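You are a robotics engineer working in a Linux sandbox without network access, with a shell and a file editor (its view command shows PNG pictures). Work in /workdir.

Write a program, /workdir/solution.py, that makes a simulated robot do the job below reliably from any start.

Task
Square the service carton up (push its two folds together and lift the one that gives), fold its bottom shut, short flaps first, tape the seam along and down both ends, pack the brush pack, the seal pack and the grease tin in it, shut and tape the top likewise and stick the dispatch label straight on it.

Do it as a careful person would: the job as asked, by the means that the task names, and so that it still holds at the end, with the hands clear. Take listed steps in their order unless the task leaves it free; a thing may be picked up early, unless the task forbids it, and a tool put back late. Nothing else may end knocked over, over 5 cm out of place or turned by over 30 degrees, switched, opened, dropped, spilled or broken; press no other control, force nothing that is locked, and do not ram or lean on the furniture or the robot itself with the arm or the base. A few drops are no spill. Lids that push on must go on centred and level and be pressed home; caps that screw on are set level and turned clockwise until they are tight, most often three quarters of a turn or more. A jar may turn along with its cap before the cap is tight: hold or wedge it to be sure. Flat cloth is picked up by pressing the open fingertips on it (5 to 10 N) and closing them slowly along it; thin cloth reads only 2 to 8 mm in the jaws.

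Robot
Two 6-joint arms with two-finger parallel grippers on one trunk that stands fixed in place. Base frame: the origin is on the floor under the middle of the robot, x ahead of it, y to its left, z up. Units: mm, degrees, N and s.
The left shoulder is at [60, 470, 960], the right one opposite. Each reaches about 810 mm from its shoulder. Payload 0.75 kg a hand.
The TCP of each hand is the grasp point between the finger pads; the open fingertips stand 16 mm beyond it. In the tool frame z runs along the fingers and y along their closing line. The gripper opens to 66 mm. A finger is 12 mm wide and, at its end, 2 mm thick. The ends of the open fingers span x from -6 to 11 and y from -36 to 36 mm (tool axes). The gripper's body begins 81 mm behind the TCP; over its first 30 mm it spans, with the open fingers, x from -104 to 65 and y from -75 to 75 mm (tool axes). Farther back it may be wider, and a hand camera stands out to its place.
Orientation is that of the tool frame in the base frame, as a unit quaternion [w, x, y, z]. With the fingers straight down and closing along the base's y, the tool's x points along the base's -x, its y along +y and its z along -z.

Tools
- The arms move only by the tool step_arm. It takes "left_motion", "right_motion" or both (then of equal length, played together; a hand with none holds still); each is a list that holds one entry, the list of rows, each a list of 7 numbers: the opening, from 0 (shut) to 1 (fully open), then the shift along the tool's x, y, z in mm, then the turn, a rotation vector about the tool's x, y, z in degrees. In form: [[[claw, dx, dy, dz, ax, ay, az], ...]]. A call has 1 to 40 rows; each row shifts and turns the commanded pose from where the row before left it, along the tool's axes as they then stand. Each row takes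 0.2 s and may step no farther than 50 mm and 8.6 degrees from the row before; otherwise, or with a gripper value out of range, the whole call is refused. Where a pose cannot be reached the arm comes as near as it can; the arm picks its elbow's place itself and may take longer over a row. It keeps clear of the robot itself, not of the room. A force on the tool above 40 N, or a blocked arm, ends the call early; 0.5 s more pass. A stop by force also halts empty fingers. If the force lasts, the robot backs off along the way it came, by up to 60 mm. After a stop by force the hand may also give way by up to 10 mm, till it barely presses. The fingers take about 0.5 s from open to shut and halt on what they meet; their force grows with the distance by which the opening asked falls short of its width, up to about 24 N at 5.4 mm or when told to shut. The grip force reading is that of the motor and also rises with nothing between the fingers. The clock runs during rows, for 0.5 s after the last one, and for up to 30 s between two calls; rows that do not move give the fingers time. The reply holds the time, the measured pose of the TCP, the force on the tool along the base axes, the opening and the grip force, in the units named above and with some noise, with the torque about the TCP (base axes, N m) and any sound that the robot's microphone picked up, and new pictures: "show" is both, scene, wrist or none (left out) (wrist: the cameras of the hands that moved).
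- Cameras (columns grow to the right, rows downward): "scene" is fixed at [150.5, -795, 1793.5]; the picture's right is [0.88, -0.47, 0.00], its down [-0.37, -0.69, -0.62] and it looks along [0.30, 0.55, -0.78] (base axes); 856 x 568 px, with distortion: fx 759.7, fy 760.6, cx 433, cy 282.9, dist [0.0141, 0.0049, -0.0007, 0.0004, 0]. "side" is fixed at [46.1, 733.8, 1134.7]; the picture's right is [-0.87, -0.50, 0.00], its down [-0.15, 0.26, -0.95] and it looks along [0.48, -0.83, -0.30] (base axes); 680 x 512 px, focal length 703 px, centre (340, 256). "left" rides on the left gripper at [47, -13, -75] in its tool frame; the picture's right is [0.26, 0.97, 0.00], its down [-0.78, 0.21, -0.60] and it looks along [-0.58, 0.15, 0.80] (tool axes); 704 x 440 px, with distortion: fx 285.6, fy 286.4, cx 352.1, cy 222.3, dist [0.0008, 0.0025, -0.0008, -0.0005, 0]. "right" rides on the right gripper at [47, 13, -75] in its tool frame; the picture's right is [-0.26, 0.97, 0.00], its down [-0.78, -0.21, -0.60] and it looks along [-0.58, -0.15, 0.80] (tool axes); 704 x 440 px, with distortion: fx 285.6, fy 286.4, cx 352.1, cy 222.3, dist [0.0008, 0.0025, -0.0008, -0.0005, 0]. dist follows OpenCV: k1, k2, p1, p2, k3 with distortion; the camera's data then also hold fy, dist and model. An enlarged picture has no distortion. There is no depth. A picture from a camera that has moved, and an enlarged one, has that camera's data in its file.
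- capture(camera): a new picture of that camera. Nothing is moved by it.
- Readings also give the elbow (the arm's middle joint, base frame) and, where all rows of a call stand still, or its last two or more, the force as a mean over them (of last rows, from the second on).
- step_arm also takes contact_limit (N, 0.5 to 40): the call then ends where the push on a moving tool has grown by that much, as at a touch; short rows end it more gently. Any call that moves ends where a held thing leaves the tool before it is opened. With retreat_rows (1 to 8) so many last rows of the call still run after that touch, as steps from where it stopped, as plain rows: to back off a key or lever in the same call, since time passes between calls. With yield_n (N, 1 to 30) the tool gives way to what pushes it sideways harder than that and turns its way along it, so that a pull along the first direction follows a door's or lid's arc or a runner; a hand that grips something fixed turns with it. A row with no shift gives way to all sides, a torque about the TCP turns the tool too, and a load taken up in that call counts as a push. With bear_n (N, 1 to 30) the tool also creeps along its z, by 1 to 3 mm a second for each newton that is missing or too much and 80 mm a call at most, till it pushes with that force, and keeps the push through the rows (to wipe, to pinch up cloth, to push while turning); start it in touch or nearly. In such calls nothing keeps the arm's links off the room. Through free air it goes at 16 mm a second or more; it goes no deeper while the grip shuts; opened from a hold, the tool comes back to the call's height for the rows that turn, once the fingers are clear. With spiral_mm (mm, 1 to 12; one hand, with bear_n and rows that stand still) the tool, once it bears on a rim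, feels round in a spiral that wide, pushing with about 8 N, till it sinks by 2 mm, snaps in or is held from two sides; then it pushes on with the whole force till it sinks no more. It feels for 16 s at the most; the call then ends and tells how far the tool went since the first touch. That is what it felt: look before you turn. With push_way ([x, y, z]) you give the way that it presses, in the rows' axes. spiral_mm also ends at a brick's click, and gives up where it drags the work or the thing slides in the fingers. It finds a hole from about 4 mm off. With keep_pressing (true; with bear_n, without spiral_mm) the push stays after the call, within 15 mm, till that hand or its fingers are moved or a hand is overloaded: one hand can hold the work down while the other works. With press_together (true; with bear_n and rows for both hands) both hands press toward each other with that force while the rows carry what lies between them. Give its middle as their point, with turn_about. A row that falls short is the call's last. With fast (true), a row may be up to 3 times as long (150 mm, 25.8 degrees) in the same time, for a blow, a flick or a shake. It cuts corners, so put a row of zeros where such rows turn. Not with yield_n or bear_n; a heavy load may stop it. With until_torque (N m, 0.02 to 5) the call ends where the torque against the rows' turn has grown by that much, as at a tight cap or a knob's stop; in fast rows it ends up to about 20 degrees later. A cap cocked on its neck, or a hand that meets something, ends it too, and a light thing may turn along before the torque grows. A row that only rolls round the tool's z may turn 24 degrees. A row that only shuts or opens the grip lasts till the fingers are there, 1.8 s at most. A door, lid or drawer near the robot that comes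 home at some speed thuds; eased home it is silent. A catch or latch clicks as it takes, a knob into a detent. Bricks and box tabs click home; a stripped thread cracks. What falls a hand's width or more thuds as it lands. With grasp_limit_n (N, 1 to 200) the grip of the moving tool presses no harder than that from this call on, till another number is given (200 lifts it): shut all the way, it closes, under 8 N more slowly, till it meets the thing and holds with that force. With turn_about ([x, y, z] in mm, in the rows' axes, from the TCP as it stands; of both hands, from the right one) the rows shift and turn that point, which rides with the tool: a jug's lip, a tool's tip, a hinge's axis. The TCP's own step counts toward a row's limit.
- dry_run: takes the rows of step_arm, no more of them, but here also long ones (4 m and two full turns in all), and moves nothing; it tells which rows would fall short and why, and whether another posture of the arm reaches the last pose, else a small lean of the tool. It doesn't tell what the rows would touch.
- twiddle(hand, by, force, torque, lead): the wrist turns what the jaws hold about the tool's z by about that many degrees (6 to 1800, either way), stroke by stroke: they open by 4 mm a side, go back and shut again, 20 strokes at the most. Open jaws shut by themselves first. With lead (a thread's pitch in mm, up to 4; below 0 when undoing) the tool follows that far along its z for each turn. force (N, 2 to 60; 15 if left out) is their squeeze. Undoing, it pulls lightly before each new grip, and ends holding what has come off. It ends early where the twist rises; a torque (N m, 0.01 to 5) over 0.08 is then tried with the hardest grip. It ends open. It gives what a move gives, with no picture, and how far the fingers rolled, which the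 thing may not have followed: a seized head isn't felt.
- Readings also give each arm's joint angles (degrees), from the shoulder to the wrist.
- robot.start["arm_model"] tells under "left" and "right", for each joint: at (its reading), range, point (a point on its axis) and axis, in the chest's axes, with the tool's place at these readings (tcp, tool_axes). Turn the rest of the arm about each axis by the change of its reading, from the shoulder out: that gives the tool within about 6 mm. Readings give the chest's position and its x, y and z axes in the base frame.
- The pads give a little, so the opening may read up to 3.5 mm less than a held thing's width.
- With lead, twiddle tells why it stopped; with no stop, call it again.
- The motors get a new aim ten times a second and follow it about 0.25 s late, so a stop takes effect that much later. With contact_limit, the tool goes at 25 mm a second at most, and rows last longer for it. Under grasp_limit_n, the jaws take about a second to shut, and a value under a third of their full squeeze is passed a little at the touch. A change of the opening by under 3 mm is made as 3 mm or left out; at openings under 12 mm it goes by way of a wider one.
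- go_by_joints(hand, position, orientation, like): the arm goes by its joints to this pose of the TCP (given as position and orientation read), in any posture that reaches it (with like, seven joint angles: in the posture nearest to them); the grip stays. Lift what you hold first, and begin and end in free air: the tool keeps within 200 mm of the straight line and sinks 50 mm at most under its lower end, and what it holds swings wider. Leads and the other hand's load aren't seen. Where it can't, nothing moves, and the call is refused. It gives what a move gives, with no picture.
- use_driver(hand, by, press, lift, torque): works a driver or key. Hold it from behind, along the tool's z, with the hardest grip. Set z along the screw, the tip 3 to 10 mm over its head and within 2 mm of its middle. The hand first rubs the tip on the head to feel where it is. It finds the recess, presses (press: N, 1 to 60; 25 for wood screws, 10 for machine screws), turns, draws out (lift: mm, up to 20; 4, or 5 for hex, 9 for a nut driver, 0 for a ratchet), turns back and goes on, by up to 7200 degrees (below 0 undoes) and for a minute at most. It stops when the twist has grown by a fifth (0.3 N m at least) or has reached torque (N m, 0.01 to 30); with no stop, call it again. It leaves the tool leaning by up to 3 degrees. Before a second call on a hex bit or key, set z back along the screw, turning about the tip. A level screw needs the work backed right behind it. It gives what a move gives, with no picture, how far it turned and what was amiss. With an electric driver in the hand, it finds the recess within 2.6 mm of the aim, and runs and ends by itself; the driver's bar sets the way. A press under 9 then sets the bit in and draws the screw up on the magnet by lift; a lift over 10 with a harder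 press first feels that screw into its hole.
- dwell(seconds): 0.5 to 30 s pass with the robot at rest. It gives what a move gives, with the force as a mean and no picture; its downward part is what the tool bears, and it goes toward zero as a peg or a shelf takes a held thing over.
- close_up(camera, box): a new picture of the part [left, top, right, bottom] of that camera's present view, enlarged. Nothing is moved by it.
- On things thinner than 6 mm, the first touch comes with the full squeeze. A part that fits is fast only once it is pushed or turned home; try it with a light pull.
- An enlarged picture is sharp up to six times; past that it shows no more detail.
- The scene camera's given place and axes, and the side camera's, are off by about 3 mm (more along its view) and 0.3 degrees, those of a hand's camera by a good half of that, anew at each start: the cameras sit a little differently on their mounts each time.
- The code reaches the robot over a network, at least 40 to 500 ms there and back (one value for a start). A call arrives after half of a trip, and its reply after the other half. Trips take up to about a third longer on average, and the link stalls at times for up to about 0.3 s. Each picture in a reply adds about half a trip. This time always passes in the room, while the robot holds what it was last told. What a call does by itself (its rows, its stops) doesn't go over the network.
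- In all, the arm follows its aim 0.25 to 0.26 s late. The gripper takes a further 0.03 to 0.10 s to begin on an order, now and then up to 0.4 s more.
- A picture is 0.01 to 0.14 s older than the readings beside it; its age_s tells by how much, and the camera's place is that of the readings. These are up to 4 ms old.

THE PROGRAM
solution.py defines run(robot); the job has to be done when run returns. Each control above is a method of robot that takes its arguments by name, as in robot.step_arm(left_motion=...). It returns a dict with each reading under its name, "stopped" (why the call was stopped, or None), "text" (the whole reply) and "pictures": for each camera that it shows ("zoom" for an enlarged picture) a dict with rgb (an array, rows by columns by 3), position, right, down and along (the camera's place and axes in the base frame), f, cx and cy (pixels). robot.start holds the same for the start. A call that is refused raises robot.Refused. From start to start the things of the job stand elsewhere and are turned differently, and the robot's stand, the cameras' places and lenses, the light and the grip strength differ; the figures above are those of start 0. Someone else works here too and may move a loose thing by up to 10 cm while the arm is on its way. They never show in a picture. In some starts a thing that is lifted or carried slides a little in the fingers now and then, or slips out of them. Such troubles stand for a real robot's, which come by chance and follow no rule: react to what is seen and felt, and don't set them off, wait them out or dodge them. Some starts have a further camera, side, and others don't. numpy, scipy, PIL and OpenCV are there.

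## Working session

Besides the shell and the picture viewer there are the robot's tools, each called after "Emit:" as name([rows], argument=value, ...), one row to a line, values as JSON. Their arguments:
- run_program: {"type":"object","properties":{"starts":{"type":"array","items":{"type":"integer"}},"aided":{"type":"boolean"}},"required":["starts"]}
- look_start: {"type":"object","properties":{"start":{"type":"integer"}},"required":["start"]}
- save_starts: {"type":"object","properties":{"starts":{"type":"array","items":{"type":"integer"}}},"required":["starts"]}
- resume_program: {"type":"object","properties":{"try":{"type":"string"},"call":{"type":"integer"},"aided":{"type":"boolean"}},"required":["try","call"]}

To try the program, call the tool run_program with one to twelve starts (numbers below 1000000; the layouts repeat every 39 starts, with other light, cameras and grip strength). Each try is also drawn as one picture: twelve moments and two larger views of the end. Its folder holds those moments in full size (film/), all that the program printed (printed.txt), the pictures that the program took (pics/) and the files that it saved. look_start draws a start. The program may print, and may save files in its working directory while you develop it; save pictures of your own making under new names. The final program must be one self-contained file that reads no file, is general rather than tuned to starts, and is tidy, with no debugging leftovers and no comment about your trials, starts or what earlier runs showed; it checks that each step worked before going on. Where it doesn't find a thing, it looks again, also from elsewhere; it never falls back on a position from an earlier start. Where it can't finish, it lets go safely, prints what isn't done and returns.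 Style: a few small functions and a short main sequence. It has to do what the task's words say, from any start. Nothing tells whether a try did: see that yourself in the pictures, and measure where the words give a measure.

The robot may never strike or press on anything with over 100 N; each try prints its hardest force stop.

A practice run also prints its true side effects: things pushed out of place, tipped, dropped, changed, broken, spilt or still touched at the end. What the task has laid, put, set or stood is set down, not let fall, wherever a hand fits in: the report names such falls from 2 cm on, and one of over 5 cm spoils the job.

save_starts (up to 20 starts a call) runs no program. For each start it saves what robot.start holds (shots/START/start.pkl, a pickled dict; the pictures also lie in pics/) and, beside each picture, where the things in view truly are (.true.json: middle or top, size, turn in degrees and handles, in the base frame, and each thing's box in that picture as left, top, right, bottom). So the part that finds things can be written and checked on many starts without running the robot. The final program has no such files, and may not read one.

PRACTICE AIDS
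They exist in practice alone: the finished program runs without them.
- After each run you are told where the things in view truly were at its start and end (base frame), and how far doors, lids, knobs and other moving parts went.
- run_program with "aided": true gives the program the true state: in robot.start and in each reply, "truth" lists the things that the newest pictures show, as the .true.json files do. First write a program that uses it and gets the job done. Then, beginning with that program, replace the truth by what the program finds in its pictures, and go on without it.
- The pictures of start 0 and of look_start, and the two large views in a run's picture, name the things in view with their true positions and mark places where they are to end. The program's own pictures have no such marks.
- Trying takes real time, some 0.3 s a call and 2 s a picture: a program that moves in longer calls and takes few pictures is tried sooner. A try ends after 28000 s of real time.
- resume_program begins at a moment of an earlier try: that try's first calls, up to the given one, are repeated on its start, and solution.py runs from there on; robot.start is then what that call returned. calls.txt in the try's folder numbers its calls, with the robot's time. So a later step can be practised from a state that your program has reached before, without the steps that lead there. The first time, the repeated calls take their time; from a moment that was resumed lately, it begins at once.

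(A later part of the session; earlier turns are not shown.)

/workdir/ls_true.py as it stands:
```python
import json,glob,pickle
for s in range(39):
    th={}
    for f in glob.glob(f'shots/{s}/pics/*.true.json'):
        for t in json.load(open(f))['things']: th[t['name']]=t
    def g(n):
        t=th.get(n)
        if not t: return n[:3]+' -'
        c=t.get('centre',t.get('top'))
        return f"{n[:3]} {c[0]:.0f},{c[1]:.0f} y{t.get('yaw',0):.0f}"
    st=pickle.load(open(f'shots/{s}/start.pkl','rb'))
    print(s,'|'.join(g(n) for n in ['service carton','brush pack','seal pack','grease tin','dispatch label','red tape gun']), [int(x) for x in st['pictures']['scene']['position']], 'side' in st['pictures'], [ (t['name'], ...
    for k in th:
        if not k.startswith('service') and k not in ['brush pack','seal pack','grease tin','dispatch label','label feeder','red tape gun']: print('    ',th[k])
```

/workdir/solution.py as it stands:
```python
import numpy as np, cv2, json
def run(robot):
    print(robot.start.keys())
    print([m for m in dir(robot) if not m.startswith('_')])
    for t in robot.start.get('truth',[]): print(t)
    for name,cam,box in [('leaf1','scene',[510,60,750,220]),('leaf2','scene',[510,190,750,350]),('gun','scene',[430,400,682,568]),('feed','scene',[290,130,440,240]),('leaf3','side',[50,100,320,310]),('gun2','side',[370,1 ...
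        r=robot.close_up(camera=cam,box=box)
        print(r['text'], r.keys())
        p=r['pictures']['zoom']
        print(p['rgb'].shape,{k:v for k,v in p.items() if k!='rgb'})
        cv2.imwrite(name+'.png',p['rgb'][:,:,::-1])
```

View /tmp/m.png

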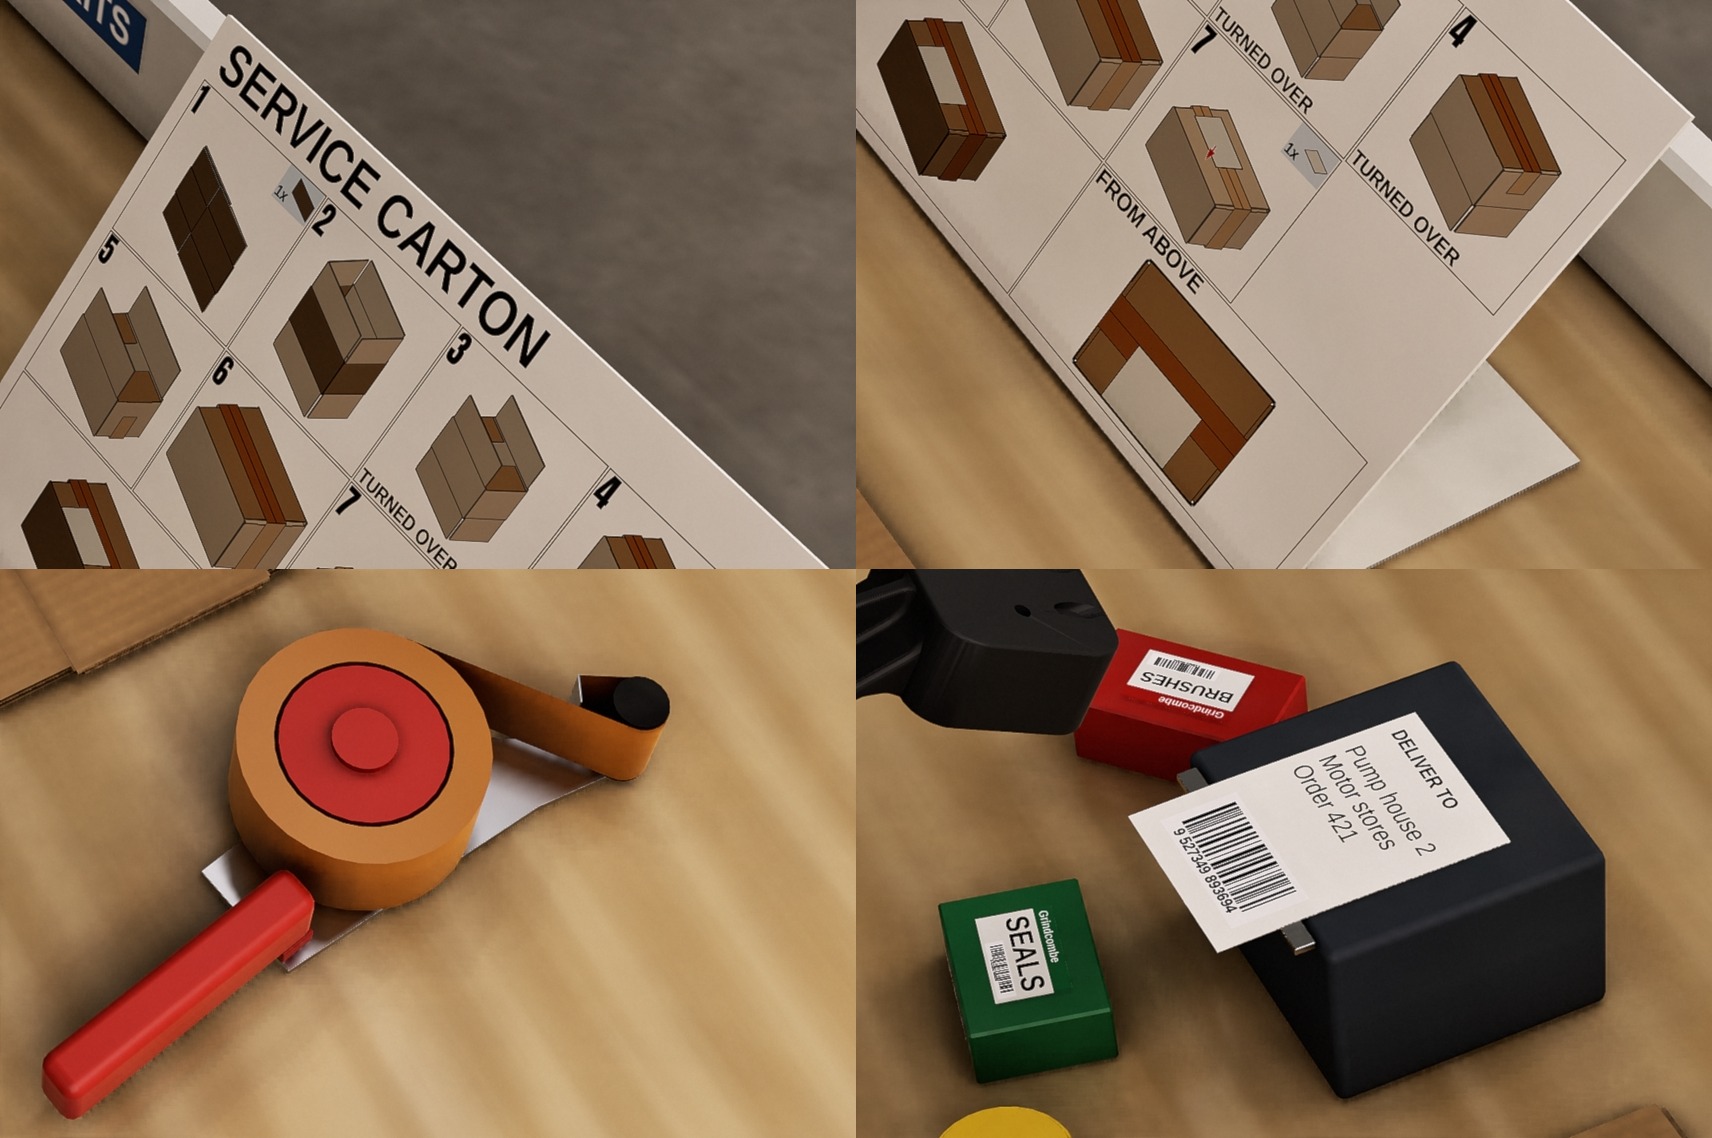

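View /tmp/m2.png

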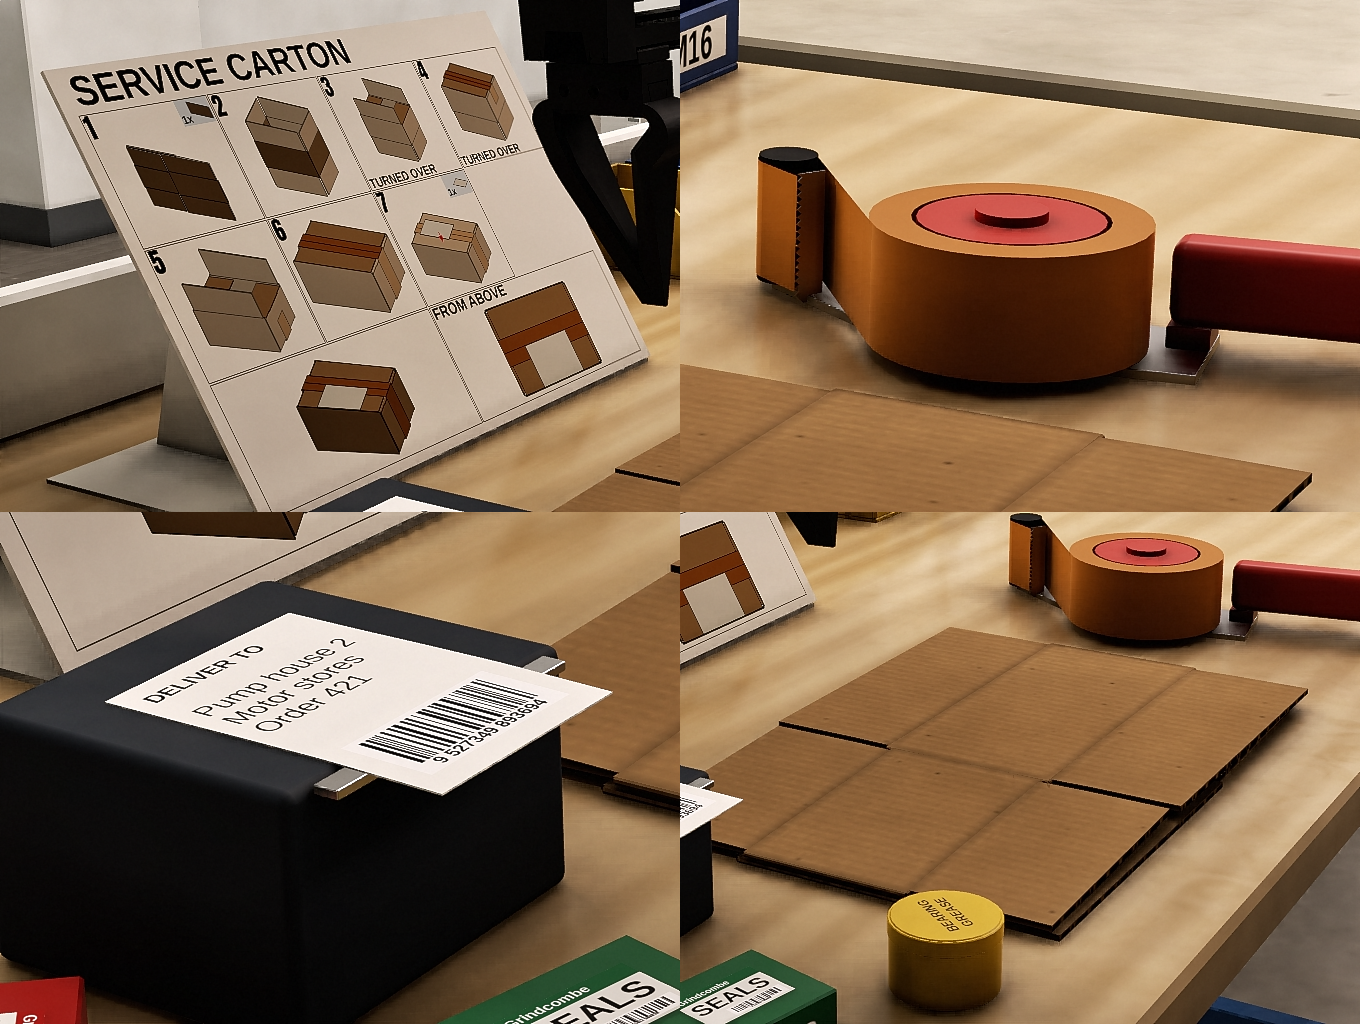

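```bash
cd /workdir; grep "^{'name" runs/003_start0/printed.txt | cut -c1-400; cat shots/2/pics/*.true.json | python3 -c "
import sys,re
s=sys.stdin.read()
i=s.find('red tape gun'); print(s[i-20:i+700])"; for s in $(seq 0 38); do cat shots/$s/pics/*.true.json; done | grep '"name"' | sort | uniq -c | head -30
```

```text
{'name': 'service carton', 'centre': [490.0, -75.0, 742.0], 'size': [220.0, 101.0, 4.0], 'yaw': -90.0, 'tilt': 0, 'foot_top_z': [740.0, 743.0]}
{'name': 'brush pack', 'centre': [547.0, 288.0, 755.0], 'size': [80.0, 45.0, 30.0], 'yaw': 131.0, 'tilt': 0, 'foot_top_z': [740.0, 770.0]}
{'name': 'service carton inside', 'top': [445.0, -75.0, 818.0], 'size': [208.0, 138.0], 'yaw': -90.0}
{'name': 'seal pack', 'centre': [437.0, 189.0, 753.0], 'size': [70.0, 52.0, 26.0], 'yaw': -103.0, 'tilt': 0, 'foot_top_z': [740.0, 766.0]}
{'name': 'grease tin', 'centre': [390.0, 94.0, 757.0], 'size': [50.0, 50.0, 34.0], 'yaw': -34.0, 'tilt': 0, 'foot_top_z': [740.0, 774.0]}
{'name': 'dispatch label', 'centre': [540.0, 150.0, 815.0], 'size': [76.0, 114.0, 0.0], 'yaw': -90.0, 'tilt': 0, 'foot_top_z': [814.0, 816.0]}
{'name': 'label feeder', 'centre': [566.0, 150.0, 777.0], 'size': [120.0, 118.0, 75.0], 'yaw': -90.0, 'tilt': 0, 'foot_top_z': [740.0, 815.0]}
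{'name': 'service carton left bottom flap', 'centre': [405.0, -40.0, 748.0], 'handles': [[375.0, -64.0, 749.0]], 'moves': 'turns', 'axis': [0.0, -1.0, 0.03], 'pivot': [443.0, -40.0, 748.0], 'now': 0.0, 'shut_open': [90.0, 0.0]}
{'name': 'service carton front bottom flap', 'centre': [401.0, -75.0, 742.0], 'handles': [[371.0, -39.0, 742.0]], 'moves': 'turns', 'axis': [0.0, 1.0, 0.0], 'pivot': [439.0, -75.0, 742.0], 'now': 0.0, 'shut_open': [90.0, 0.0]}
{'name': 'service carton left wall', 'centre': [490.0, -40.0, 748.0], 'moves': 'turns', 'axis': [-1.0, 0.0, 0.0], 'pivot': [490.0, -115.0, 749.0], 'now': 2.0, 'shut_open': [90.0, 0.0]}
{'name': 'service carton back bottom flap', 'centre': [401.0, -225.0, 751.0], 'handles': [[371.0, -261.0, 751.0]], 'moves': 'turns', 'axis': [0.0, -1.0, 0.0], 'pivot': [439.0, -225.0, 751.0], 'now': 0.0, 'shut_open': [90.0, 0.0]}
{'name': 'service carton right bottom flap', 'centre': [405.0, -260.0, 744.0], 'handles': [[375.0, -236.0, 744.0]], 'moves': 'turns', 'axis': [0.0, 1.0, -0.03], 'pivot': [443.0, -260.0, 744.0], 'now': -0.0, 'shut_open': [90.0, 0.0]}
{'name': 'service carton left top flap', 'centre': [575.0, -40.0, 748.0], 'handles': [[605.0, -40.0, 748.0]], 'moves': 'turns', 'axis': [0.0, 1.0, -0.03], 'pivot': [537.0, -40.0, 748.0], 'now': 0.0, 'shut_open': [90.0, 0.0]}
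{'name': 'service carton back wall', 'centre': [490.0, -225.0, 751.0], 'moves': 'turns', 'axis': [-1.0, 0.0, 0.0], 'pivot': [490.0, -335.0, 749.0], 'now': 178.0, 'shut_open': [90.0, 0.0]}
{'name': 'service carton front top flap', 'centre': [579.0, -75.0, 742.0], 'handles': [[609.0, -75.0, 742.0]], 'moves': 'turns', 'axis': [0.0, -1.0, 0.0], 'pivot': [541.0, -75.0, 742.0], 'now': 0.0, 'shut_open': [90.0, 0.0]}
{'name': 'service carton right wall', 'centre': [490.0, -260.0, 744.0], 'moves': 'turns', 'axis': [-1.0, 0.0, 0.0], 'pivot': [490.0, -185.0, 743.0], 'now': 2.0, 'shut_open': [90.0, 0.0]}
0, 0.0]}, {"name": "red tape gun", "centre": [447.0, -612.0, 769.0], "size": [307.0, 125.0, 58.0], "yaw": -12.0, "tilt": 0, "foot_top_z": [740.0, 798.0], "handles": [[352.0, -610.0, 769.0]]}]}{"time_s": 0.0, "things": [{"name": "service carton", "centre": [354.0, -275.0, 742.0], "size": [220.0, 101.0, 4.0], "yaw": -97.0, "tilt": 0, "foot_top_z": [740.0, 743.0]}, {"name": "brush pack", "centre": [306.0, 189.0, 755.0], "size": [80.0, 45.0, 30.0], "yaw": 71.0, "tilt": 0, "foot_top_z": [740.0, 770.0]}, {"name": "service carton inside", "top": [310.0, -270.0, 818.0], "size": [208.0, 138.0], "yaw": -97.0}, {"name": "seal pack", "centre": [288.0, 50.0, 753.0], "size": [70.0, 52.0, 26.0], "yaw": 180.0, "tilt": 0, "foot
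      1 {"time_s": 0.0, "things": [{"name": "service carton", "centre": [490.0, -75.0, 742.0], "size": [220.0, 101.0, 4.0], "yaw": -90.0, "tilt": 0, "foot_top_z": [740.0, 743.0], "box": [13, 66, 187, 140]}, {"name": "brush pack", "centre": [547.0, 288.0, 755.0], "size": [80.0, 45.0, 30.0], "yaw": 131.0, "tilt": 0, "foot_top_z": [740.0, 770.0], "box": [344, 208, 411, 263]}, {"name": "service carton inside", "top": [445.0, -75.0, 818.0], "size": [208.0, 138.0], "yaw": -90.0}, {"name": "seal pack", "centre": [437.0, 189.0, 753.0], "size": [70.0, 52.0, 26.0], "yaw": -103.0, "tilt": 0, "foot_top_z": [740.0, 766.0], "box": [283, 106, 360, 180]}, {"name": "grease tin", "centre": [390.0, 94.0, 757.0], "size": [50.0, 50.0, 34.0], "yaw": -34.0, "tilt": 0, "foot_top_z": [740.0, 774.0], "box": [202, 46, 265, 108]}, {"name": "dispatch label", "centre": [540.0, 150.0, 815.0], "size": [76.0, 114.0, 0.0], "yaw": -90.0, "tilt": 0, "foot_top_z": [814.0, 816.0], "box": [232, 192, 308, 281]}, {"name": "label feeder", "centre": [566.0, 150.0, 777.0], "size": [120.0, 118.0, 75.0], "yaw": -90.0, "tilt": 0, "foot_top_z": [740.0, 815.0], "box": [214, 184, 326, 295]}, {"name": "service carton left bottom flap", "centre": [405.0, -40.0, 748.0], "handles": [[375.0, -64.0, 749.0]], "moves": "turns", "axis": [0.0, -1.0, 0.03], "pivot": [443.0, -40.0, 748.0], "now": 0.0, "shut_open": [90.0, 0.0], "box": [-6, -3, 180, 112]}, {"name": "service carton front bottom flap", "centre": [401.0, -75.0, 742.0], "handles": [[371.0, -39.0, 742.0]], "moves": "turns", "axis": [0.0, 1.0, 0.0], "pivot": [439.0, -75.0, 742.0], "now": 0.0, "shut_open": [90.0, 0.0], "box": [-6, -3, 181, 107]}, {"name": "service carton left wall", "centre": [490.0, -40.0, 748.0], "moves": "turns", "axis": [-1.0, 0.0, 0.0], "pivot": [490.0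, -115.0, 749.0], "now": 2.0, "shut_open": [90.0, 0.0], "box": [18, 73, 186, 151]}, {"name": "service carton back bottom flap", "centre": [401.0, -225.0, 751.0], "handles": [[371.0, -261.0, 751.0]], "moves": "turns", "axis": [0.0, -1.0, 0.0], "pivot": [439.0, -225.0, 751.0], "now": 0.0, "shut_open": [90.0, 0.0], "box": [-6, 17, 13, 68]}, {"name": "service carton right bottom flap", "centre": [405.0, -260.0, 744.0], "handles": [[375.0, -236.0, 744.0]], "moves": "turns", "axis": [0.0, 1.0, -0.03], "pivot": [443.0, -260.0, 744.0], "now": -0.0, "shut_open": [90.0, 0.0]}, {"name": "service carton left top flap", "centre": [575.0, -40.0, 748.0], "handles": [[605.0, -40.0, 748.0]], "moves": "turns", "axis": [0.0, 1.0, -0.03], "pivot": [537.0, -40.0, 748.0], "now": 0.0, "shut_open": [90.0, 0.0]}, {"name": "service carton back wall", "centre": [490.0, -225.0, 751.0], "moves": "turns", "axis": [-1.0, 0.0, 0.0], "pivot": [490.0, -335.0, 749.0], "now": 178.0, "shut_open": [90.0, 0.0], "box": [-5, 64, 46, 153]}, {"name": "service carton front top flap", "centre": [579.0, -75.0, 742.0], "handles": [[609.0, -75.0, 742.0]], "moves": "turns", "axis": [0.0, -1.0, 0.0], "pivot": [541.0, -75.0, 742.0], "now": 0.0, "shut_open": [90.0, 0.0]}, {"name": "service carton right wall", "centre": [490.0, -260.0, 744.0], "moves": "turns", "axis": [-1.0, 0.0, 0.0], "pivot": [490.0, -185.0, 743.0], "now": 2.0, "shut_open": [90.0, 0.0]}]}{"time_s": 0.0, "things": [{"name": "service carton", "centre": [490.0, -75.0, 742.0], "size": [220.0, 101.0, 4.0], "yaw": -90.0, "tilt": 0, "foot_top_z": [740.0, 743.0]}, {"name": "brush pack", "centre": [547.0, 288.0, 755.0], "size": [80.0, 45.0, 30.0], "yaw": 131.0, "tilt": 0, "foot_top_z": [740.0, 770.0]}, {"name": "service carton inside", "top": [445.0, -75.0, 818.0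], "size": [208.0, 138.0], "yaw": -90.0}, {"name": "seal pack", "centre": [437.0, 189.0, 753.0], "size": [70.0, 52.0, 26.0], "yaw": -103.0, "tilt": 0, "foot_top_z": [740.0, 766.0], "box": [527, 121, 591, 154]}, {"name": "grease tin", "centre": [390.0, 94.0, 757.0], "size": [50.0, 50.0, 34.0], "yaw": -34.0, "tilt": 0, "foot_top_z": [740.0, 774.0], "box": [471, 113, 517, 147]}, {"name": "dispatch label", "centre": [540.0, 150.0, 815.0], "size": [76.0, 114.0, 0.0], "yaw": -90.0, "tilt": 0, "foot_top_z": [814.0, 816.0]}, {"name": "label feeder", "centre": [566.0, 150.0, 777.0], "size": [120.0, 118.0, 75.0], "yaw": -90.0, "tilt": 0, "foot_top_z": [740.0, 815.0], "box": [569, 254, 581, 258]}, {"name": "service carton left bottom flap", "centre": [405.0, -40.0, 748.0], "handles": [[375.0, -64.0, 749.0]], "moves": "turns", "axis": [0.0, -1.0, 0.03], "pivot": [443.0, -40.0, 748.0], "now": 0.0, "shut_open": [90.0, 0.0], "box": [351, 129, 447, 202]}, {"name": "service carton front bottom flap", "centre": [401.0, -75.0, 742.0], "handles": [[371.0, -39.0, 742.0]], "moves": "turns", "axis": [0.0, 1.0, 0.0], "pivot": [439.0, -75.0, 742.0], "now": 0.0, "shut_open": [90.0, 0.0], "box": [306, 126, 446, 199]}, {"name": "service carton left wall", "centre": [490.0, -40.0, 748.0], "moves": "turns", "axis": [-1.0, 0.0, 0.0], "pivot": [490.0, -115.0, 749.0], "now": 2.0, "shut_open": [90.0, 0.0], "box": [363, 178, 459, 246]}, {"name": "service carton back bottom flap", "centre": [401.0, -225.0, 751.0], "handles": [[371.0, -261.0, 751.0]], "moves": "turns", "axis": [0.0, -1.0, 0.0], "pivot": [439.0, -225.0, 751.0], "now": 0.0, "shut_open": [90.0, 0.0], "box": [216, 158, 360, 230]}, {"name": "service carton right bottom flap", "centre": [405.0, -260.0, 744.0], "handles": [[375.0, -236.0, 744.0]],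 "moves": "turns", "axis": [0.0, 1.0, -0.03], "pivot": [443.0, -260.0, 744.0], "now": -0.0, "shut_open": [90.0, 0.0]}, {"name": "service carton left top flap", "centre": [575.0, -40.0, 748.0], "handles": [[605.0, -40.0, 748.0]], "moves": "turns", "axis": [0.0, 1.0, -0.03], "pivot": [537.0, -40.0, 748.0], "now": 0.0, "shut_open": [90.0, 0.0], "box": [379, 223, 460, 275]}, {"name": "service carton back wall", "centre": [490.0, -225.0, 751.0], "moves": "turns", "axis": [-1.0, 0.0, 0.0], "pivot": [490.0, -335.0, 749.0], "now": 178.0, "shut_open": [90.0, 0.0], "box": [258, 200, 378, 279]}, {"name": "service carton front top flap", "centre": [579.0, -75.0, 742.0], "handles": [[609.0, -75.0, 742.0]], "moves": "turns", "axis": [0.0, -1.0, 0.0], "pivot": [541.0, -75.0, 742.0], "now": 0.0, "shut_open": [90.0, 0.0], "box": [376, 246, 387, 275]}, {"name": "service carton right wall", "centre": [490.0, -260.0, 744.0], "moves": "turns", "axis": [-1.0, 0.0, 0.0], "pivot": [490.0, -185.0, 743.0], "now": 2.0, "shut_open": [90.0, 0.0]}]}{"time_s": 0.0, "things": [{"name": "service carton", "centre": [490.0, -75.0, 742.0], "size": [220.0, 101.0, 4.0], "yaw": -90.0, "tilt": 0, "foot_top_z": [740.0, 743.0]}, {"name": "brush pack", "centre": [547.0, 288.0, 755.0], "size": [80.0, 45.0, 30.0], "yaw": 131.0, "tilt": 0, "foot_top_z": [740.0, 770.0], "box": [325, 141, 370, 171]}, {"name": "service carton inside", "top": [445.0, -75.0, 818.0], "size": [208.0, 138.0], "yaw": -90.0}, {"name": "seal pack", "centre": [437.0, 189.0, 753.0], "size": [70.0, 52.0, 26.0], "yaw": -103.0, "tilt": 0, "foot_top_z": [740.0, 766.0], "box": [298, 190, 333, 229]}, {"name": "grease tin", "centre": [390.0, 94.0, 757.0], "size": [50.0, 50.0, 34.0], "yaw": -34.0, "tilt": 0, "foot_top_z": [740.0, 774.0], "box": [296, 234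, 326, 267]}, {"name": "dispatch label", "centre": [540.0, 150.0, 815.0], "size": [76.0, 114.0, 0.0], "yaw": -90.0, "tilt": 0, "foot_top_z": [814.0, 816.0], "box": [335, 158, 409, 204]}, {"name": "label feeder", "centre": [566.0, 150.0, 777.0], "size": [120.0, 118.0, 75.0], "yaw": -90.0, "tilt": 0, "foot_top_z": [740.0, 815.0], "box": [344, 148, 427, 233]}, {"name": "service carton left bottom flap", "centre": [405.0, -40.0, 748.0], "handles": [[375.0, -64.0, 749.0]], "moves": "turns", "axis": [0.0, -1.0, 0.03], "pivot": [443.0, -40.0, 748.0], "now": 0.0, "shut_open": [90.0, 0.0], "box": [314, 267, 389, 341]}, {"name": "service carton front bottom flap", "centre": [401.0, -75.0, 742.0], "handles": [[371.0, -39.0, 742.0]], "moves": "turns", "axis": [0.0, 1.0, 0.0], "pivot": [439.0, -75.0, 742.0], "now": 0.0, "shut_open": [90.0, 0.0], "box": [313, 284, 387, 378]}, {"name": "service carton left wall", "centre": [490.0, -40.0, 748.0], "moves": "turns", "axis": [-1.0, 0.0, 0.0], "pivot": [490.0, -115.0, 749.0], "now": 2.0, "shut_open": [90.0, 0.0], "box": [352, 247, 439, 324]}, {"name": "service carton back bottom flap", "centre": [401.0, -225.0, 751.0], "handles": [[371.0, -261.0, 751.0]], "moves": "turns", "axis": [0.0, -1.0, 0.0], "pivot": [439.0, -225.0, 751.0], "now": 0.0, "shut_open": [90.0, 0.0], "box": [347, 327, 451, 451]}, {"name": "service carton right bottom flap", "centre": [405.0, -260.0, 744.0], "handles": [[375.0, -236.0, 744.0]], "moves": "turns", "axis": [0.0, 1.0, -0.03], "pivot": [443.0, -260.0, 744.0], "now": -0.0, "shut_open": [90.0, 0.0], "box": [409, 429, 451, 451]}, {"name": "service carton left top flap", "centre": [575.0, -40.0, 748.0], "handles": [[605.0, -40.0, 748.0]], "moves": "turns", "axis": [0.0, 1.0, -0.03], "pivot": [537.0, -40.0, 748.0], "now":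 0.0, "shut_open": [90.0, 0.0], "box": [401, 234, 476, 302]}, {"name": "service carton back wall", "centre": [490.0, -225.0, 751.0], "moves": "turns", "axis": [-1.0, 0.0, 0.0], "pivot": [490.0, -335.0, 749.0], "now": 178.0, "shut_open": [90.0, 0.0], "box": [387, 302, 510, 431]}, {"name": "service carton front top flap", "centre": [579.0, -75.0, 742.0], "handles": [[609.0, -75.0, 742.0]], "moves": "turns", "axis": [0.0, -1.0, 0.0], "pivot": [541.0, -75.0, 742.0], "now": 0.0, "shut_open": [90.0, 0.0], "box": [438, 234, 477, 303]}, {"name": "service carton right wall", "centre": [490.0, -260.0, 744.0], "moves": "turns", "axis": [-1.0, 0.0, 0.0], "pivot": [490.0, -185.0, 743.0], "now": 2.0, "shut_open": [90.0, 0.0], "box": [453, 404, 507, 431]}]}{"time_s": 0.0, "things": [{"name": "service carton", "centre": [490.0, -75.0, 742.0], "size": [220.0, 101.0, 4.0], "yaw": -90.0, "tilt": 0, "foot_top_z": [740.0, 743.0], "box": [282, 343, 346, 362]}, {"name": "brush pack", "centre": [547.0, 288.0, 755.0], "size": [80.0, 45.0, 30.0], "yaw": 131.0, "tilt": 0, "foot_top_z": [740.0, 770.0], "box": [108, 389, 162, 459]}, {"name": "service carton inside", "top": [445.0, -75.0, 818.0], "size": [208.0, 138.0], "yaw": -90.0}, {"name": "seal pack", "centre": [437.0, 189.0, 753.0], "size": [70.0, 52.0, 26.0], "yaw": -103.0, "tilt": 0, "foot_top_z": [740.0, 766.0], "box": [239, 379, 320, 441]}, {"name": "grease tin", "centre": [390.0, 94.0, 757.0], "size": [50.0, 50.0, 34.0], "yaw": -34.0, "tilt": 0, "foot_top_z": [740.0, 774.0], "box": [339, 357, 384, 403]}, {"name": "dispatch label", "centre": [540.0, 150.0, 815.0], "size": [76.0, 114.0, 0.0], "yaw": -90.0, "tilt": 0, "foot_top_z": [814.0, 816.0], "box": [165, 304, 284, 346]}, {"name": "label feeder", "centre": [566.0, 150.0, 777.0], "size":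 [120.0, 118.0, 75.0], "yaw": -90.0, "tilt": 0, "foot_top_z": [740.0, 815.0], "box": [135, 296, 273, 407]}, {"name": "service carton left bottom flap", "centre": [405.0, -40.0, 748.0], "handles": [[375.0, -64.0, 749.0]], "moves": "turns", "axis": [0.0, -1.0, 0.03], "pivot": [443.0, -40.0, 748.0], "now": 0.0, "shut_open": [90.0, 0.0], "box": [348, 315, 447, 373]}, {"name": "service carton front bottom flap", "centre": [401.0, -75.0, 742.0], "handles": [[371.0, -39.0, 742.0]], "moves": "turns", "axis": [0.0, 1.0, 0.0], "pivot": [439.0, -75.0, 742.0], "now": 0.0, "shut_open": [90.0, 0.0]< truncated 490035 characters > "service carton left wall", "centre": [409.0, -207.0, 748.0], "moves": "turns", "axis": [-0.98, 0.21, 0.0], "pivot": [393.0, -280.0, 749.0], "now": 2.0, "shut_open": [90.0, 0.0], "box": [290, 278, 376, 337]}, {"name": "service carton back bottom flap", "centre": [283.0, -369.0, 751.0], "handles": [[246.0, -397.0, 751.0]], "moves": "turns", "axis": [-0.21, -0.98, 0.0], "pivot": [320.0, -377.0, 751.0], "now": 0.0, "shut_open": [90.0, 0.0], "box": [248, 339, 341, 474]}, {"name": "service carton back wall", "centre": [370.0, -388.0, 751.0], "moves": "turns", "axis": [-0.98, 0.21, 0.0], "pivot": [346.0, -495.0, 749.0], "now": 178.0, "shut_open": [90.0, 0.0], "box": [304, 328, 438, 464]}, {"name": "service carton right bottom flap", "centre": [279.0, -404.0, 744.0], "handles": [[255.0, -374.0, 744.0]], "moves": "turns", "axis": [0.21, 0.98, -0.03], "pivot": [316.0, -412.0, 744.0], "now": -0.0, "shut_open": [90.0, 0.0], "box": [271, 461, 343, 476]}, {"name": "label feeder", "centre": [476.0, 53.0, 777.0], "size": [120.0, 118.0, 75.0], "yaw": -78.0, "tilt": 0, "foot_top_z": [740.0, 815.0], "box": [262, 179, 351, 251]}, {"name": "service carton left top flap", "centre":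 [492.0, -225.0, 748.0], "handles": [[521.0, -231.0, 748.0]], "moves": "turns", "axis": [0.21, 0.98, -0.03], "pivot": [455.0, -217.0, 748.0], "now": 0.0, "shut_open": [90.0, 0.0], "box": [351, 273, 428, 328]}, {"name": "service carton front top flap", "centre": [488.0, -260.0, 742.0], "handles": [[517.0, -266.0, 742.0]], "moves": "turns", "axis": [-0.21, -0.98, 0.0], "pivot": [451.0, -252.0, 742.0], "now": 0.0, "shut_open": [90.0, 0.0], "box": [380, 275, 429, 329]}, {"name": "service carton right wall", "centre": [362.0, -422.0, 744.0], "moves": "turns", "axis": [-0.98, 0.21, 0.0], "pivot": [378.0, -349.0, 743.0], "now": 2.0, "shut_open": [90.0, 0.0], "box": [345, 448, 434, 466]}]}{"time_s": 0.0, "things": [{"name": "service carton", "centre": [440.0, -125.0, 742.0], "size": [220.0, 101.0, 4.0], "yaw": -90.0, "tilt": 0, "foot_top_z": [740.0, 743.0], "box": [82, 44, 220, 136]}, {"name": "brush pack", "centre": [425.0, 316.0, 755.0], "size": [80.0, 45.0, 30.0], "yaw": -18.0, "tilt": 0, "foot_top_z": [740.0, 770.0], "box": [413, 135, 476, 199]}, {"name": "service carton inside", "top": [395.0, -125.0, 818.0], "size": [208.0, 138.0], "yaw": -90.0}, {"name": "seal pack", "centre": [294.0, 198.0, 753.0], "size": [70.0, 52.0, 26.0], "yaw": 2.0, "tilt": 0, "foot_top_z": [740.0, 766.0], "box": [369, 3, 432, 85]}, {"name": "grease tin", "centre": [410.0, 221.0, 757.0], "size": [50.0, 50.0, 34.0], "yaw": -177.0, "tilt": 0, "foot_top_z": [740.0, 774.0], "box": [367, 123, 405, 165]}, {"name": "dispatch label", "centre": [490.0, 100.0, 815.0], "size": [76.0, 114.0, 0.0], "yaw": -90.0, "tilt": 0, "foot_top_z": [814.0, 816.0], "box": [255, 148, 321, 230]}, {"name": "service carton left bottom flap", "centre": [355.0, -90.0, 748.0], "handles": [[325.0, -114.0, 749.0]], "moves": "turns",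 "axis": [0.0, -1.0, 0.03], "pivot": [393.0, -90.0, 748.0], "now": 0.0, "shut_open": [90.0, 0.0], "box": [73, -2, 214, 83]}, {"name": "service carton front bottom flap", "centre": [351.0, -125.0, 742.0], "handles": [[321.0, -89.0, 742.0]], "moves": "turns", "axis": [0.0, 1.0, 0.0], "pivot": [389.0, -125.0, 742.0], "now": 0.0, "shut_open": [90.0, 0.0], "box": [70, -2, 215, 79]}, {"name": "service carton back bottom flap", "centre": [351.0, -275.0, 751.0], "handles": [[321.0, -311.0, 751.0]], "moves": "turns", "axis": [0.0, -1.0, 0.0], "pivot": [389.0, -275.0, 751.0], "now": 0.0, "shut_open": [90.0, 0.0], "box": [-6, -3, 82, 46]}, {"name": "service carton left wall", "centre": [440.0, -90.0, 748.0], "moves": "turns", "axis": [-1.0, 0.0, 0.0], "pivot": [440.0, -165.0, 749.0], "now": 2.0, "shut_open": [90.0, 0.0], "box": [86, 49, 219, 140]}, {"name": "service carton back wall", "centre": [440.0, -275.0, 751.0], "moves": "turns", "axis": [-1.0, 0.0, 0.0], "pivot": [440.0, -385.0, 749.0], "now": 178.0, "shut_open": [90.0, 0.0], "box": [-6, 22, 109, 129]}, {"name": "service carton right bottom flap", "centre": [355.0, -310.0, 744.0], "handles": [[325.0, -286.0, 744.0]], "moves": "turns", "axis": [0.0, 1.0, -0.03], "pivot": [393.0, -310.0, 744.0], "now": -0.0, "shut_open": [90.0, 0.0]}, {"name": "service carton right wall", "centre": [440.0, -310.0, 744.0], "moves": "turns", "axis": [-1.0, 0.0, 0.0], "pivot": [440.0, -235.0, 743.0], "now": 2.0, "shut_open": [90.0, 0.0]}, {"name": "label feeder", "centre": [516.0, 100.0, 777.0], "size": [120.0, 118.0, 75.0], "yaw": -90.0, "tilt": 0, "foot_top_z": [740.0, 815.0], "box": [241, 145, 335, 245]}, {"name": "service carton left top flap", "centre": [525.0, -90.0, 748.0], "handles": [[555.0, -90.0, 748.0]], "moves": "turns", "axis": [0.0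, 1.0, -0.03], "pivot": [487.0, -90.0, 748.0], "now": 0.0, "shut_open": [90.0, 0.0], "box": [109, 126, 171, 144]}, {"name": "service carton front top flap", "centre": [529.0, -125.0, 742.0], "handles": [[559.0, -125.0, 742.0]], "moves": "turns", "axis": [0.0, -1.0, 0.0], "pivot": [491.0, -125.0, 742.0], "now": 0.0, "shut_open": [90.0, 0.0], "box": [107, 126, 113, 144]}]}{"time_s": 0.0, "things": [{"name": "service carton", "centre": [440.0, -125.0, 742.0], "size": [220.0, 101.0, 4.0], "yaw": -90.0, "tilt": 0, "foot_top_z": [740.0, 743.0]}, {"name": "brush pack", "centre": [425.0, 316.0, 755.0], "size": [80.0, 45.0, 30.0], "yaw": -18.0, "tilt": 0, "foot_top_z": [740.0, 770.0]}, {"name": "service carton inside", "top": [395.0, -125.0, 818.0], "size": [208.0, 138.0], "yaw": -90.0}, {"name": "seal pack", "centre": [294.0, 198.0, 753.0], "size": [70.0, 52.0, 26.0], "yaw": 2.0, "tilt": 0, "foot_top_z": [740.0, 766.0]}, {"name": "grease tin", "centre": [410.0, 221.0, 757.0], "size": [50.0, 50.0, 34.0], "yaw": -177.0, "tilt": 0, "foot_top_z": [740.0, 774.0], "box": [654, 36, 708, 90]}, {"name": "dispatch label", "centre": [490.0, 100.0, 815.0], "size": [76.0, 114.0, 0.0], "yaw": -90.0, "tilt": 0, "foot_top_z": [814.0, 816.0], "box": [578, 117, 647, 138]}, {"name": "service carton left bottom flap", "centre": [355.0, -90.0, 748.0], "handles": [[325.0, -114.0, 749.0]], "moves": "turns", "axis": [0.0, -1.0, 0.03], "pivot": [393.0, -90.0, 748.0], "now": 0.0, "shut_open": [90.0, 0.0], "box": [345, 40, 472, 141]}, {"name": "service carton front bottom flap", "centre": [351.0, -125.0, 742.0], "handles": [[321.0, -89.0, 742.0]], "moves": "turns", "axis": [0.0, 1.0, 0.0], "pivot": [389.0, -125.0, 742.0], "now": 0.0, "shut_open": [90.0, 0.0], "box": [291, 36, 466, 138]}, {"name": "service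 carton back bottom flap", "centre": [351.0, -275.0, 751.0], "handles": [[321.0, -311.0, 751.0]], "moves": "turns", "axis": [0.0, -1.0, 0.0], "pivot": [389.0, -275.0, 751.0], "now": 0.0, "shut_open": [90.0, 0.0], "box": [183, 78, 356, 180]}, {"name": "service carton left wall", "centre": [440.0, -90.0, 748.0], "moves": "turns", "axis": [-1.0, 0.0, 0.0], "pivot": [440.0, -165.0, 749.0], "now": 2.0, "shut_open": [90.0, 0.0], "box": [360, 107, 476, 201]}, {"name": "service carton back wall", "centre": [440.0, -275.0, 751.0], "moves": "turns", "axis": [-1.0, 0.0, 0.0], "pivot": [440.0, -385.0, 749.0], "now": 178.0, "shut_open": [90.0, 0.0], "box": [212, 138, 378, 232]}, {"name": "service carton right bottom flap", "centre": [355.0, -310.0, 744.0], "handles": [[325.0, -286.0, 744.0]], "moves": "turns", "axis": [0.0, 1.0, -0.03], "pivot": [393.0, -310.0, 744.0], "now": -0.0, "shut_open": [90.0, 0.0]}, {"name": "service carton right wall", "centre": [440.0, -310.0, 744.0], "moves": "turns", "axis": [-1.0, 0.0, 0.0], "pivot": [440.0, -235.0, 743.0], "now": 2.0, "shut_open": [90.0, 0.0]}, {"name": "label feeder", "centre": [516.0, 100.0, 777.0], "size": [120.0, 118.0, 75.0], "yaw": -90.0, "tilt": 0, "foot_top_z": [740.0, 815.0], "box": [569, 124, 654, 139]}, {"name": "service carton left top flap", "centre": [525.0, -90.0, 748.0], "handles": [[555.0, -90.0, 748.0]], "moves": "turns", "axis": [0.0, 1.0, -0.03], "pivot": [487.0, -90.0, 748.0], "now": 0.0, "shut_open": [90.0, 0.0], "box": [378, 180, 475, 240]}, {"name": "service carton front top flap", "centre": [529.0, -125.0, 742.0], "handles": [[559.0, -125.0, 742.0]], "moves": "turns", "axis": [0.0, -1.0, 0.0], "pivot": [491.0, -125.0, 742.0], "now": 0.0, "shut_open": [90.0, 0.0], "box": [375, 201, 476, 239]}]}{"time_s": 0.0, "things":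 [{"name": "service carton", "centre": [440.0, -125.0, 742.0], "size": [220.0, 101.0, 4.0], "yaw": -90.0, "tilt": 0, "foot_top_z": [740.0, 743.0]}, {"name": "brush pack", "centre": [425.0, 316.0, 755.0], "size": [80.0, 45.0, 30.0], "yaw": -18.0, "tilt": 0, "foot_top_z": [740.0, 770.0], "box": [325, 81, 362, 114]}, {"name": "service carton inside", "top": [395.0, -125.0, 818.0], "size": [208.0, 138.0], "yaw": -90.0}, {"name": "seal pack", "centre": [294.0, 198.0, 753.0], "size": [70.0, 52.0, 26.0], "yaw": 2.0, "tilt": 0, "foot_top_z": [740.0, 766.0], "box": [238, 141, 295, 184]}, {"name": "grease tin", "centre": [410.0, 221.0, 757.0], "size": [50.0, 50.0, 34.0], "yaw": -177.0, "tilt": 0, "foot_top_z": [740.0, 774.0], "box": [337, 115, 357, 153]}, {"name": "dispatch label", "centre": [490.0, 100.0, 815.0], "size": [76.0, 114.0, 0.0], "yaw": -90.0, "tilt": 0, "foot_top_z": [814.0, 816.0], "box": [366, 118, 461, 169]}, {"name": "service carton left bottom flap", "centre": [355.0, -90.0, 748.0], "handles": [[325.0, -114.0, 749.0]], "moves": "turns", "axis": [0.0, -1.0, 0.03], "pivot": [393.0, -90.0, 748.0], "now": 0.0, "shut_open": [90.0, 0.0], "box": [314, 252, 401, 350]}, {"name": "service carton front bottom flap", "centre": [351.0, -125.0, 742.0], "handles": [[321.0, -89.0, 742.0]], "moves": "turns", "axis": [0.0, 1.0, 0.0], "pivot": [389.0, -125.0, 742.0], "now": 0.0, "shut_open": [90.0, 0.0], "box": [312, 267, 397, 402]}, {"name": "service carton back bottom flap", "centre": [351.0, -275.0, 751.0], "handles": [[321.0, -311.0, 751.0]], "moves": "turns", "axis": [0.0, -1.0, 0.0], "pivot": [389.0, -275.0, 751.0], "now": 0.0, "shut_open": [90.0, 0.0], "box": [338, 337, 457, 521]}, {"name": "service carton left wall", "centre": [440.0, -90.0, 748.0], "moves": "turns", "axis":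 [-1.0, 0.0, 0.0], "pivot": [440.0, -165.0, 749.0], "now": 2.0, "shut_open": [90.0, 0.0], "box": [369, 234, 475, 334]}, {"name": "service carton back wall", "centre": [440.0, -275.0, 751.0], "moves": "turns", "axis": [-1.0, 0.0, 0.0], "pivot": [440.0, -385.0, 749.0], "now": 178.0, "shut_open": [90.0, 0.0], "box": [397, 314, 550, 501]}, {"name": "service carton right bottom flap", "centre": [355.0, -310.0, 744.0], "handles": [[325.0, -286.0, 744.0]], "moves": "turns", "axis": [0.0, 1.0, -0.03], "pivot": [393.0, -310.0, 744.0], "now": -0.0, "shut_open": [90.0, 0.0], "box": [390, 499, 456, 522]}, {"name": "service carton right wall", "centre": [440.0, -310.0, 744.0], "moves": "turns", "axis": [-1.0, 0.0, 0.0], "pivot": [440.0, -235.0, 743.0], "now": 2.0, "shut_open": [90.0, 0.0], "box": [461, 475, 546, 502]}, {"name": "label feeder", "centre": [516.0, 100.0, 777.0], "size": [120.0, 118.0, 75.0], "yaw": -90.0, "tilt": 0, "foot_top_z": [740.0, 815.0], "box": [380, 106, 485, 213]}, {"name": "service carton left top flap", "centre": [525.0, -90.0, 748.0], "handles": [[555.0, -90.0, 748.0]], "moves": "turns", "axis": [0.0, 1.0, -0.03], "pivot": [487.0, -90.0, 748.0], "now": 0.0, "shut_open": [90.0, 0.0], "box": [437, 223, 531, 314]}, {"name": "service carton front top flap", "centre": [529.0, -125.0, 742.0], "handles": [[559.0, -125.0, 742.0]], "moves": "turns", "axis": [0.0, -1.0, 0.0], "pivot": [491.0, -125.0, 742.0], "now": 0.0, "shut_open": [90.0, 0.0], "box": [477, 225, 532, 316]}]}{"time_s": 0.0, "things": [{"name": "service carton", "centre": [440.0, -125.0, 742.0], "size": [220.0, 101.0, 4.0], "yaw": -90.0, "tilt": 0, "foot_top_z": [740.0, 743.0]}, {"name": "brush pack", "centre": [425.0, 316.0, 755.0], "size": [80.0, 45.0, 30.0], "yaw": -18.0, "tilt": 0, "foot_top_z": [740.0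, 770.0], "box": [249, 245, 287, 263]}, {"name": "service carton inside", "top": [395.0, -125.0, 818.0], "size": [208.0, 138.0], "yaw": -90.0}, {"name": "seal pack", "centre": [294.0, 198.0, 753.0], "size": [70.0, 52.0, 26.0], "yaw": 2.0, "tilt": 0, "foot_top_z": [740.0, 766.0], "box": [199, 264, 238, 286]}, {"name": "grease tin", "centre": [410.0, 221.0, 757.0], "size": [50.0, 50.0, 34.0], "yaw": -177.0, "tilt": 0, "foot_top_z": [740.0, 774.0], "box": [259, 254, 283, 276]}, {"name": "dispatch label", "centre": [490.0, 100.0, 815.0], "size": [76.0, 114.0, 0.0], "yaw": -90.0, "tilt": 0, "foot_top_z": [814.0, 816.0], "box": [290, 242, 356, 257]}, {"name": "service carton left bottom flap", "centre": [355.0, -90.0, 748.0], "handles": [[325.0, -114.0, 749.0]], "moves": "turns", "axis": [0.0, -1.0, 0.03], "pivot": [393.0, -90.0, 748.0], "now": 0.0, "shut_open": [90.0, 0.0], "box": [250, 306, 313, 338]}, {"name": "service carton front bottom flap", "centre": [351.0, -125.0, 742.0], "handles": [[321.0, -89.0, 742.0]], "moves": "turns", "axis": [0.0, 1.0, 0.0], "pivot": [389.0, -125.0, 742.0], "now": 0.0, "shut_open": [90.0, 0.0], "box": [248, 312, 278, 361]}, {"name": "service carton back bottom flap", "centre": [351.0, -275.0, 751.0], "handles": [[321.0, -311.0, 751.0]], "moves": "turns", "axis": [0.0, -1.0, 0.0], "pivot": [389.0, -275.0, 751.0], "now": 0.0, "shut_open": [90.0, 0.0], "box": [266, 332, 356, 398]}, {"name": "service carton left wall", "centre": [440.0, -90.0, 748.0], "moves": "turns", "axis": [-1.0, 0.0, 0.0], "pivot": [440.0, -165.0, 749.0], "now": 2.0, "shut_open": [90.0, 0.0], "box": [290, 300, 367, 331]}, {"name": "service carton back wall", "centre": [440.0, -275.0, 751.0], "moves": "turns", "axis": [-1.0, 0.0, 0.0], "pivot": [440.0, -385.0, 749.0], "now":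 178.0, "shut_open": [90.0, 0.0], "box": [311, 324, 415, 391]}, {"name": "service carton right bottom flap", "centre": [355.0, -310.0, 744.0], "handles": [[325.0, -286.0, 744.0]], "moves": "turns", "axis": [0.0, 1.0, -0.03], "pivot": [393.0, -310.0, 744.0], "now": -0.0, "shut_open": [90.0, 0.0], "box": [278, 361, 357, 401]}, {"name": "service carton right wall", "centre": [440.0, -310.0, 744.0], "moves": "turns", "axis": [-1.0, 0.0, 0.0], "pivot": [440.0, -235.0, 743.0], "now": 2.0, "shut_open": [90.0, 0.0], "box": [357, 384, 401, 393]}, {"name": "label feeder", "centre": [516.0, 100.0, 777.0], "size": [120.0, 118.0, 75.0], "yaw": -90.0, "tilt": 0, "foot_top_z": [740.0, 815.0], "box": [300, 240, 373, 295]}, {"name": "service carton left top flap", "centre": [525.0, -90.0, 748.0], "handles": [[555.0, -90.0, 748.0]], "moves": "turns", "axis": [0.0, 1.0, -0.03], "pivot": [487.0, -90.0, 748.0], "now": 0.0, "shut_open": [90.0, 0.0], "box": [340, 296, 408, 325]}, {"name": "service carton front top flap", "centre": [529.0, -125.0, 742.0], "handles": [[559.0, -125.0, 742.0]], "moves": "turns", "axis": [0.0, -1.0, 0.0], "pivot": [491.0, -125.0, 742.0], "now": 0.0, "shut_open": [90.0, 0.0]}]}
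```

```bash
mkdir -p /workdir/dev; cd /workdir
cat > dev/lib0.py <<'E'
import numpy as np, cv2
from scipy.spatial.transform import Rotation as Rot, Slerp
np.set_printoptions(precision=1, suppress=True, linewidth=200)
def quat2R(q): return Rot.from_quat([q[1],q[2],q[3],q[0]]).as_matrix()
def rv(R): return np.degrees(Rot.from_matrix(R).as_rotvec())
def rot(v): return Rot.from_rotvec(np.radians(v)).as_matrix()
DOWN=np.diag([-1.,1,-1])
E
cat > dev/e1.py <<'E'
def run(robot):
    r=robot.start
    def show(r,tag):
        print(tag,r['time_s'],r['stopped'],np.array(r['right_position']),rv(quat2R(r['right_orientation'])@DOWN.T),r['right_wrist_force'],r['right_joint angles'])
    show(r,'start')
    for i in range(3):
        r=robot.step_arm(right_motion=[[[1,0,0,0,0,0,0]]*3]); show(r,'zero')
    print(r['text'])
    for i in range(3):
        r=robot.step_arm(right_motion=[[[1,-10,-20,0,0,0,0]]*5]); show(r,'mv')
    for i in range(2):
        r=robot.step_arm(right_motion=[[[1,0,0,0,0,0,0]]*3]); show(r,'zero')
    for i in range(3):
        r=robot.step_arm(right_motion=[[[1,0,0,1,0,0,0]]*2]); show(r,'tiny')
    r=robot.step_arm(right_motion=[[[1,10,-10,10,0,0,0]]*10],show='both'); show(r,'mv')
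    print([t for t in r['truth'] if 'gun' in t['name']])
    r=robot.step_arm(right_motion=[[[1,-10,0,5,0,0,0]]*10],show='wrist'); show(r,'mv')
    print([t for t in r['truth'] if 'gun' in t['name']])
    r=robot.dry_run(right_motion=[[[1,-600,0,0,0,0,0]]]); print(r['text'])
    r=robot.step_arm(left_motion=[[[0,0,0,0,0,0,0]]*3],show='wrist'); print(r['text'])
    r=robot.dwell(seconds=1); print([t['name'] for t in r['truth']])
E
cat > mk.sh <<'E'
#!/bin/bash
cd /workdir; cat $(for f in "$@"; do echo dev/$f.py; done) > solution.py; python3 -m py_compile solution.py
E
chmod +x mk.sh; ./mk.sh lib0 e1
```

```text
(no output)
```

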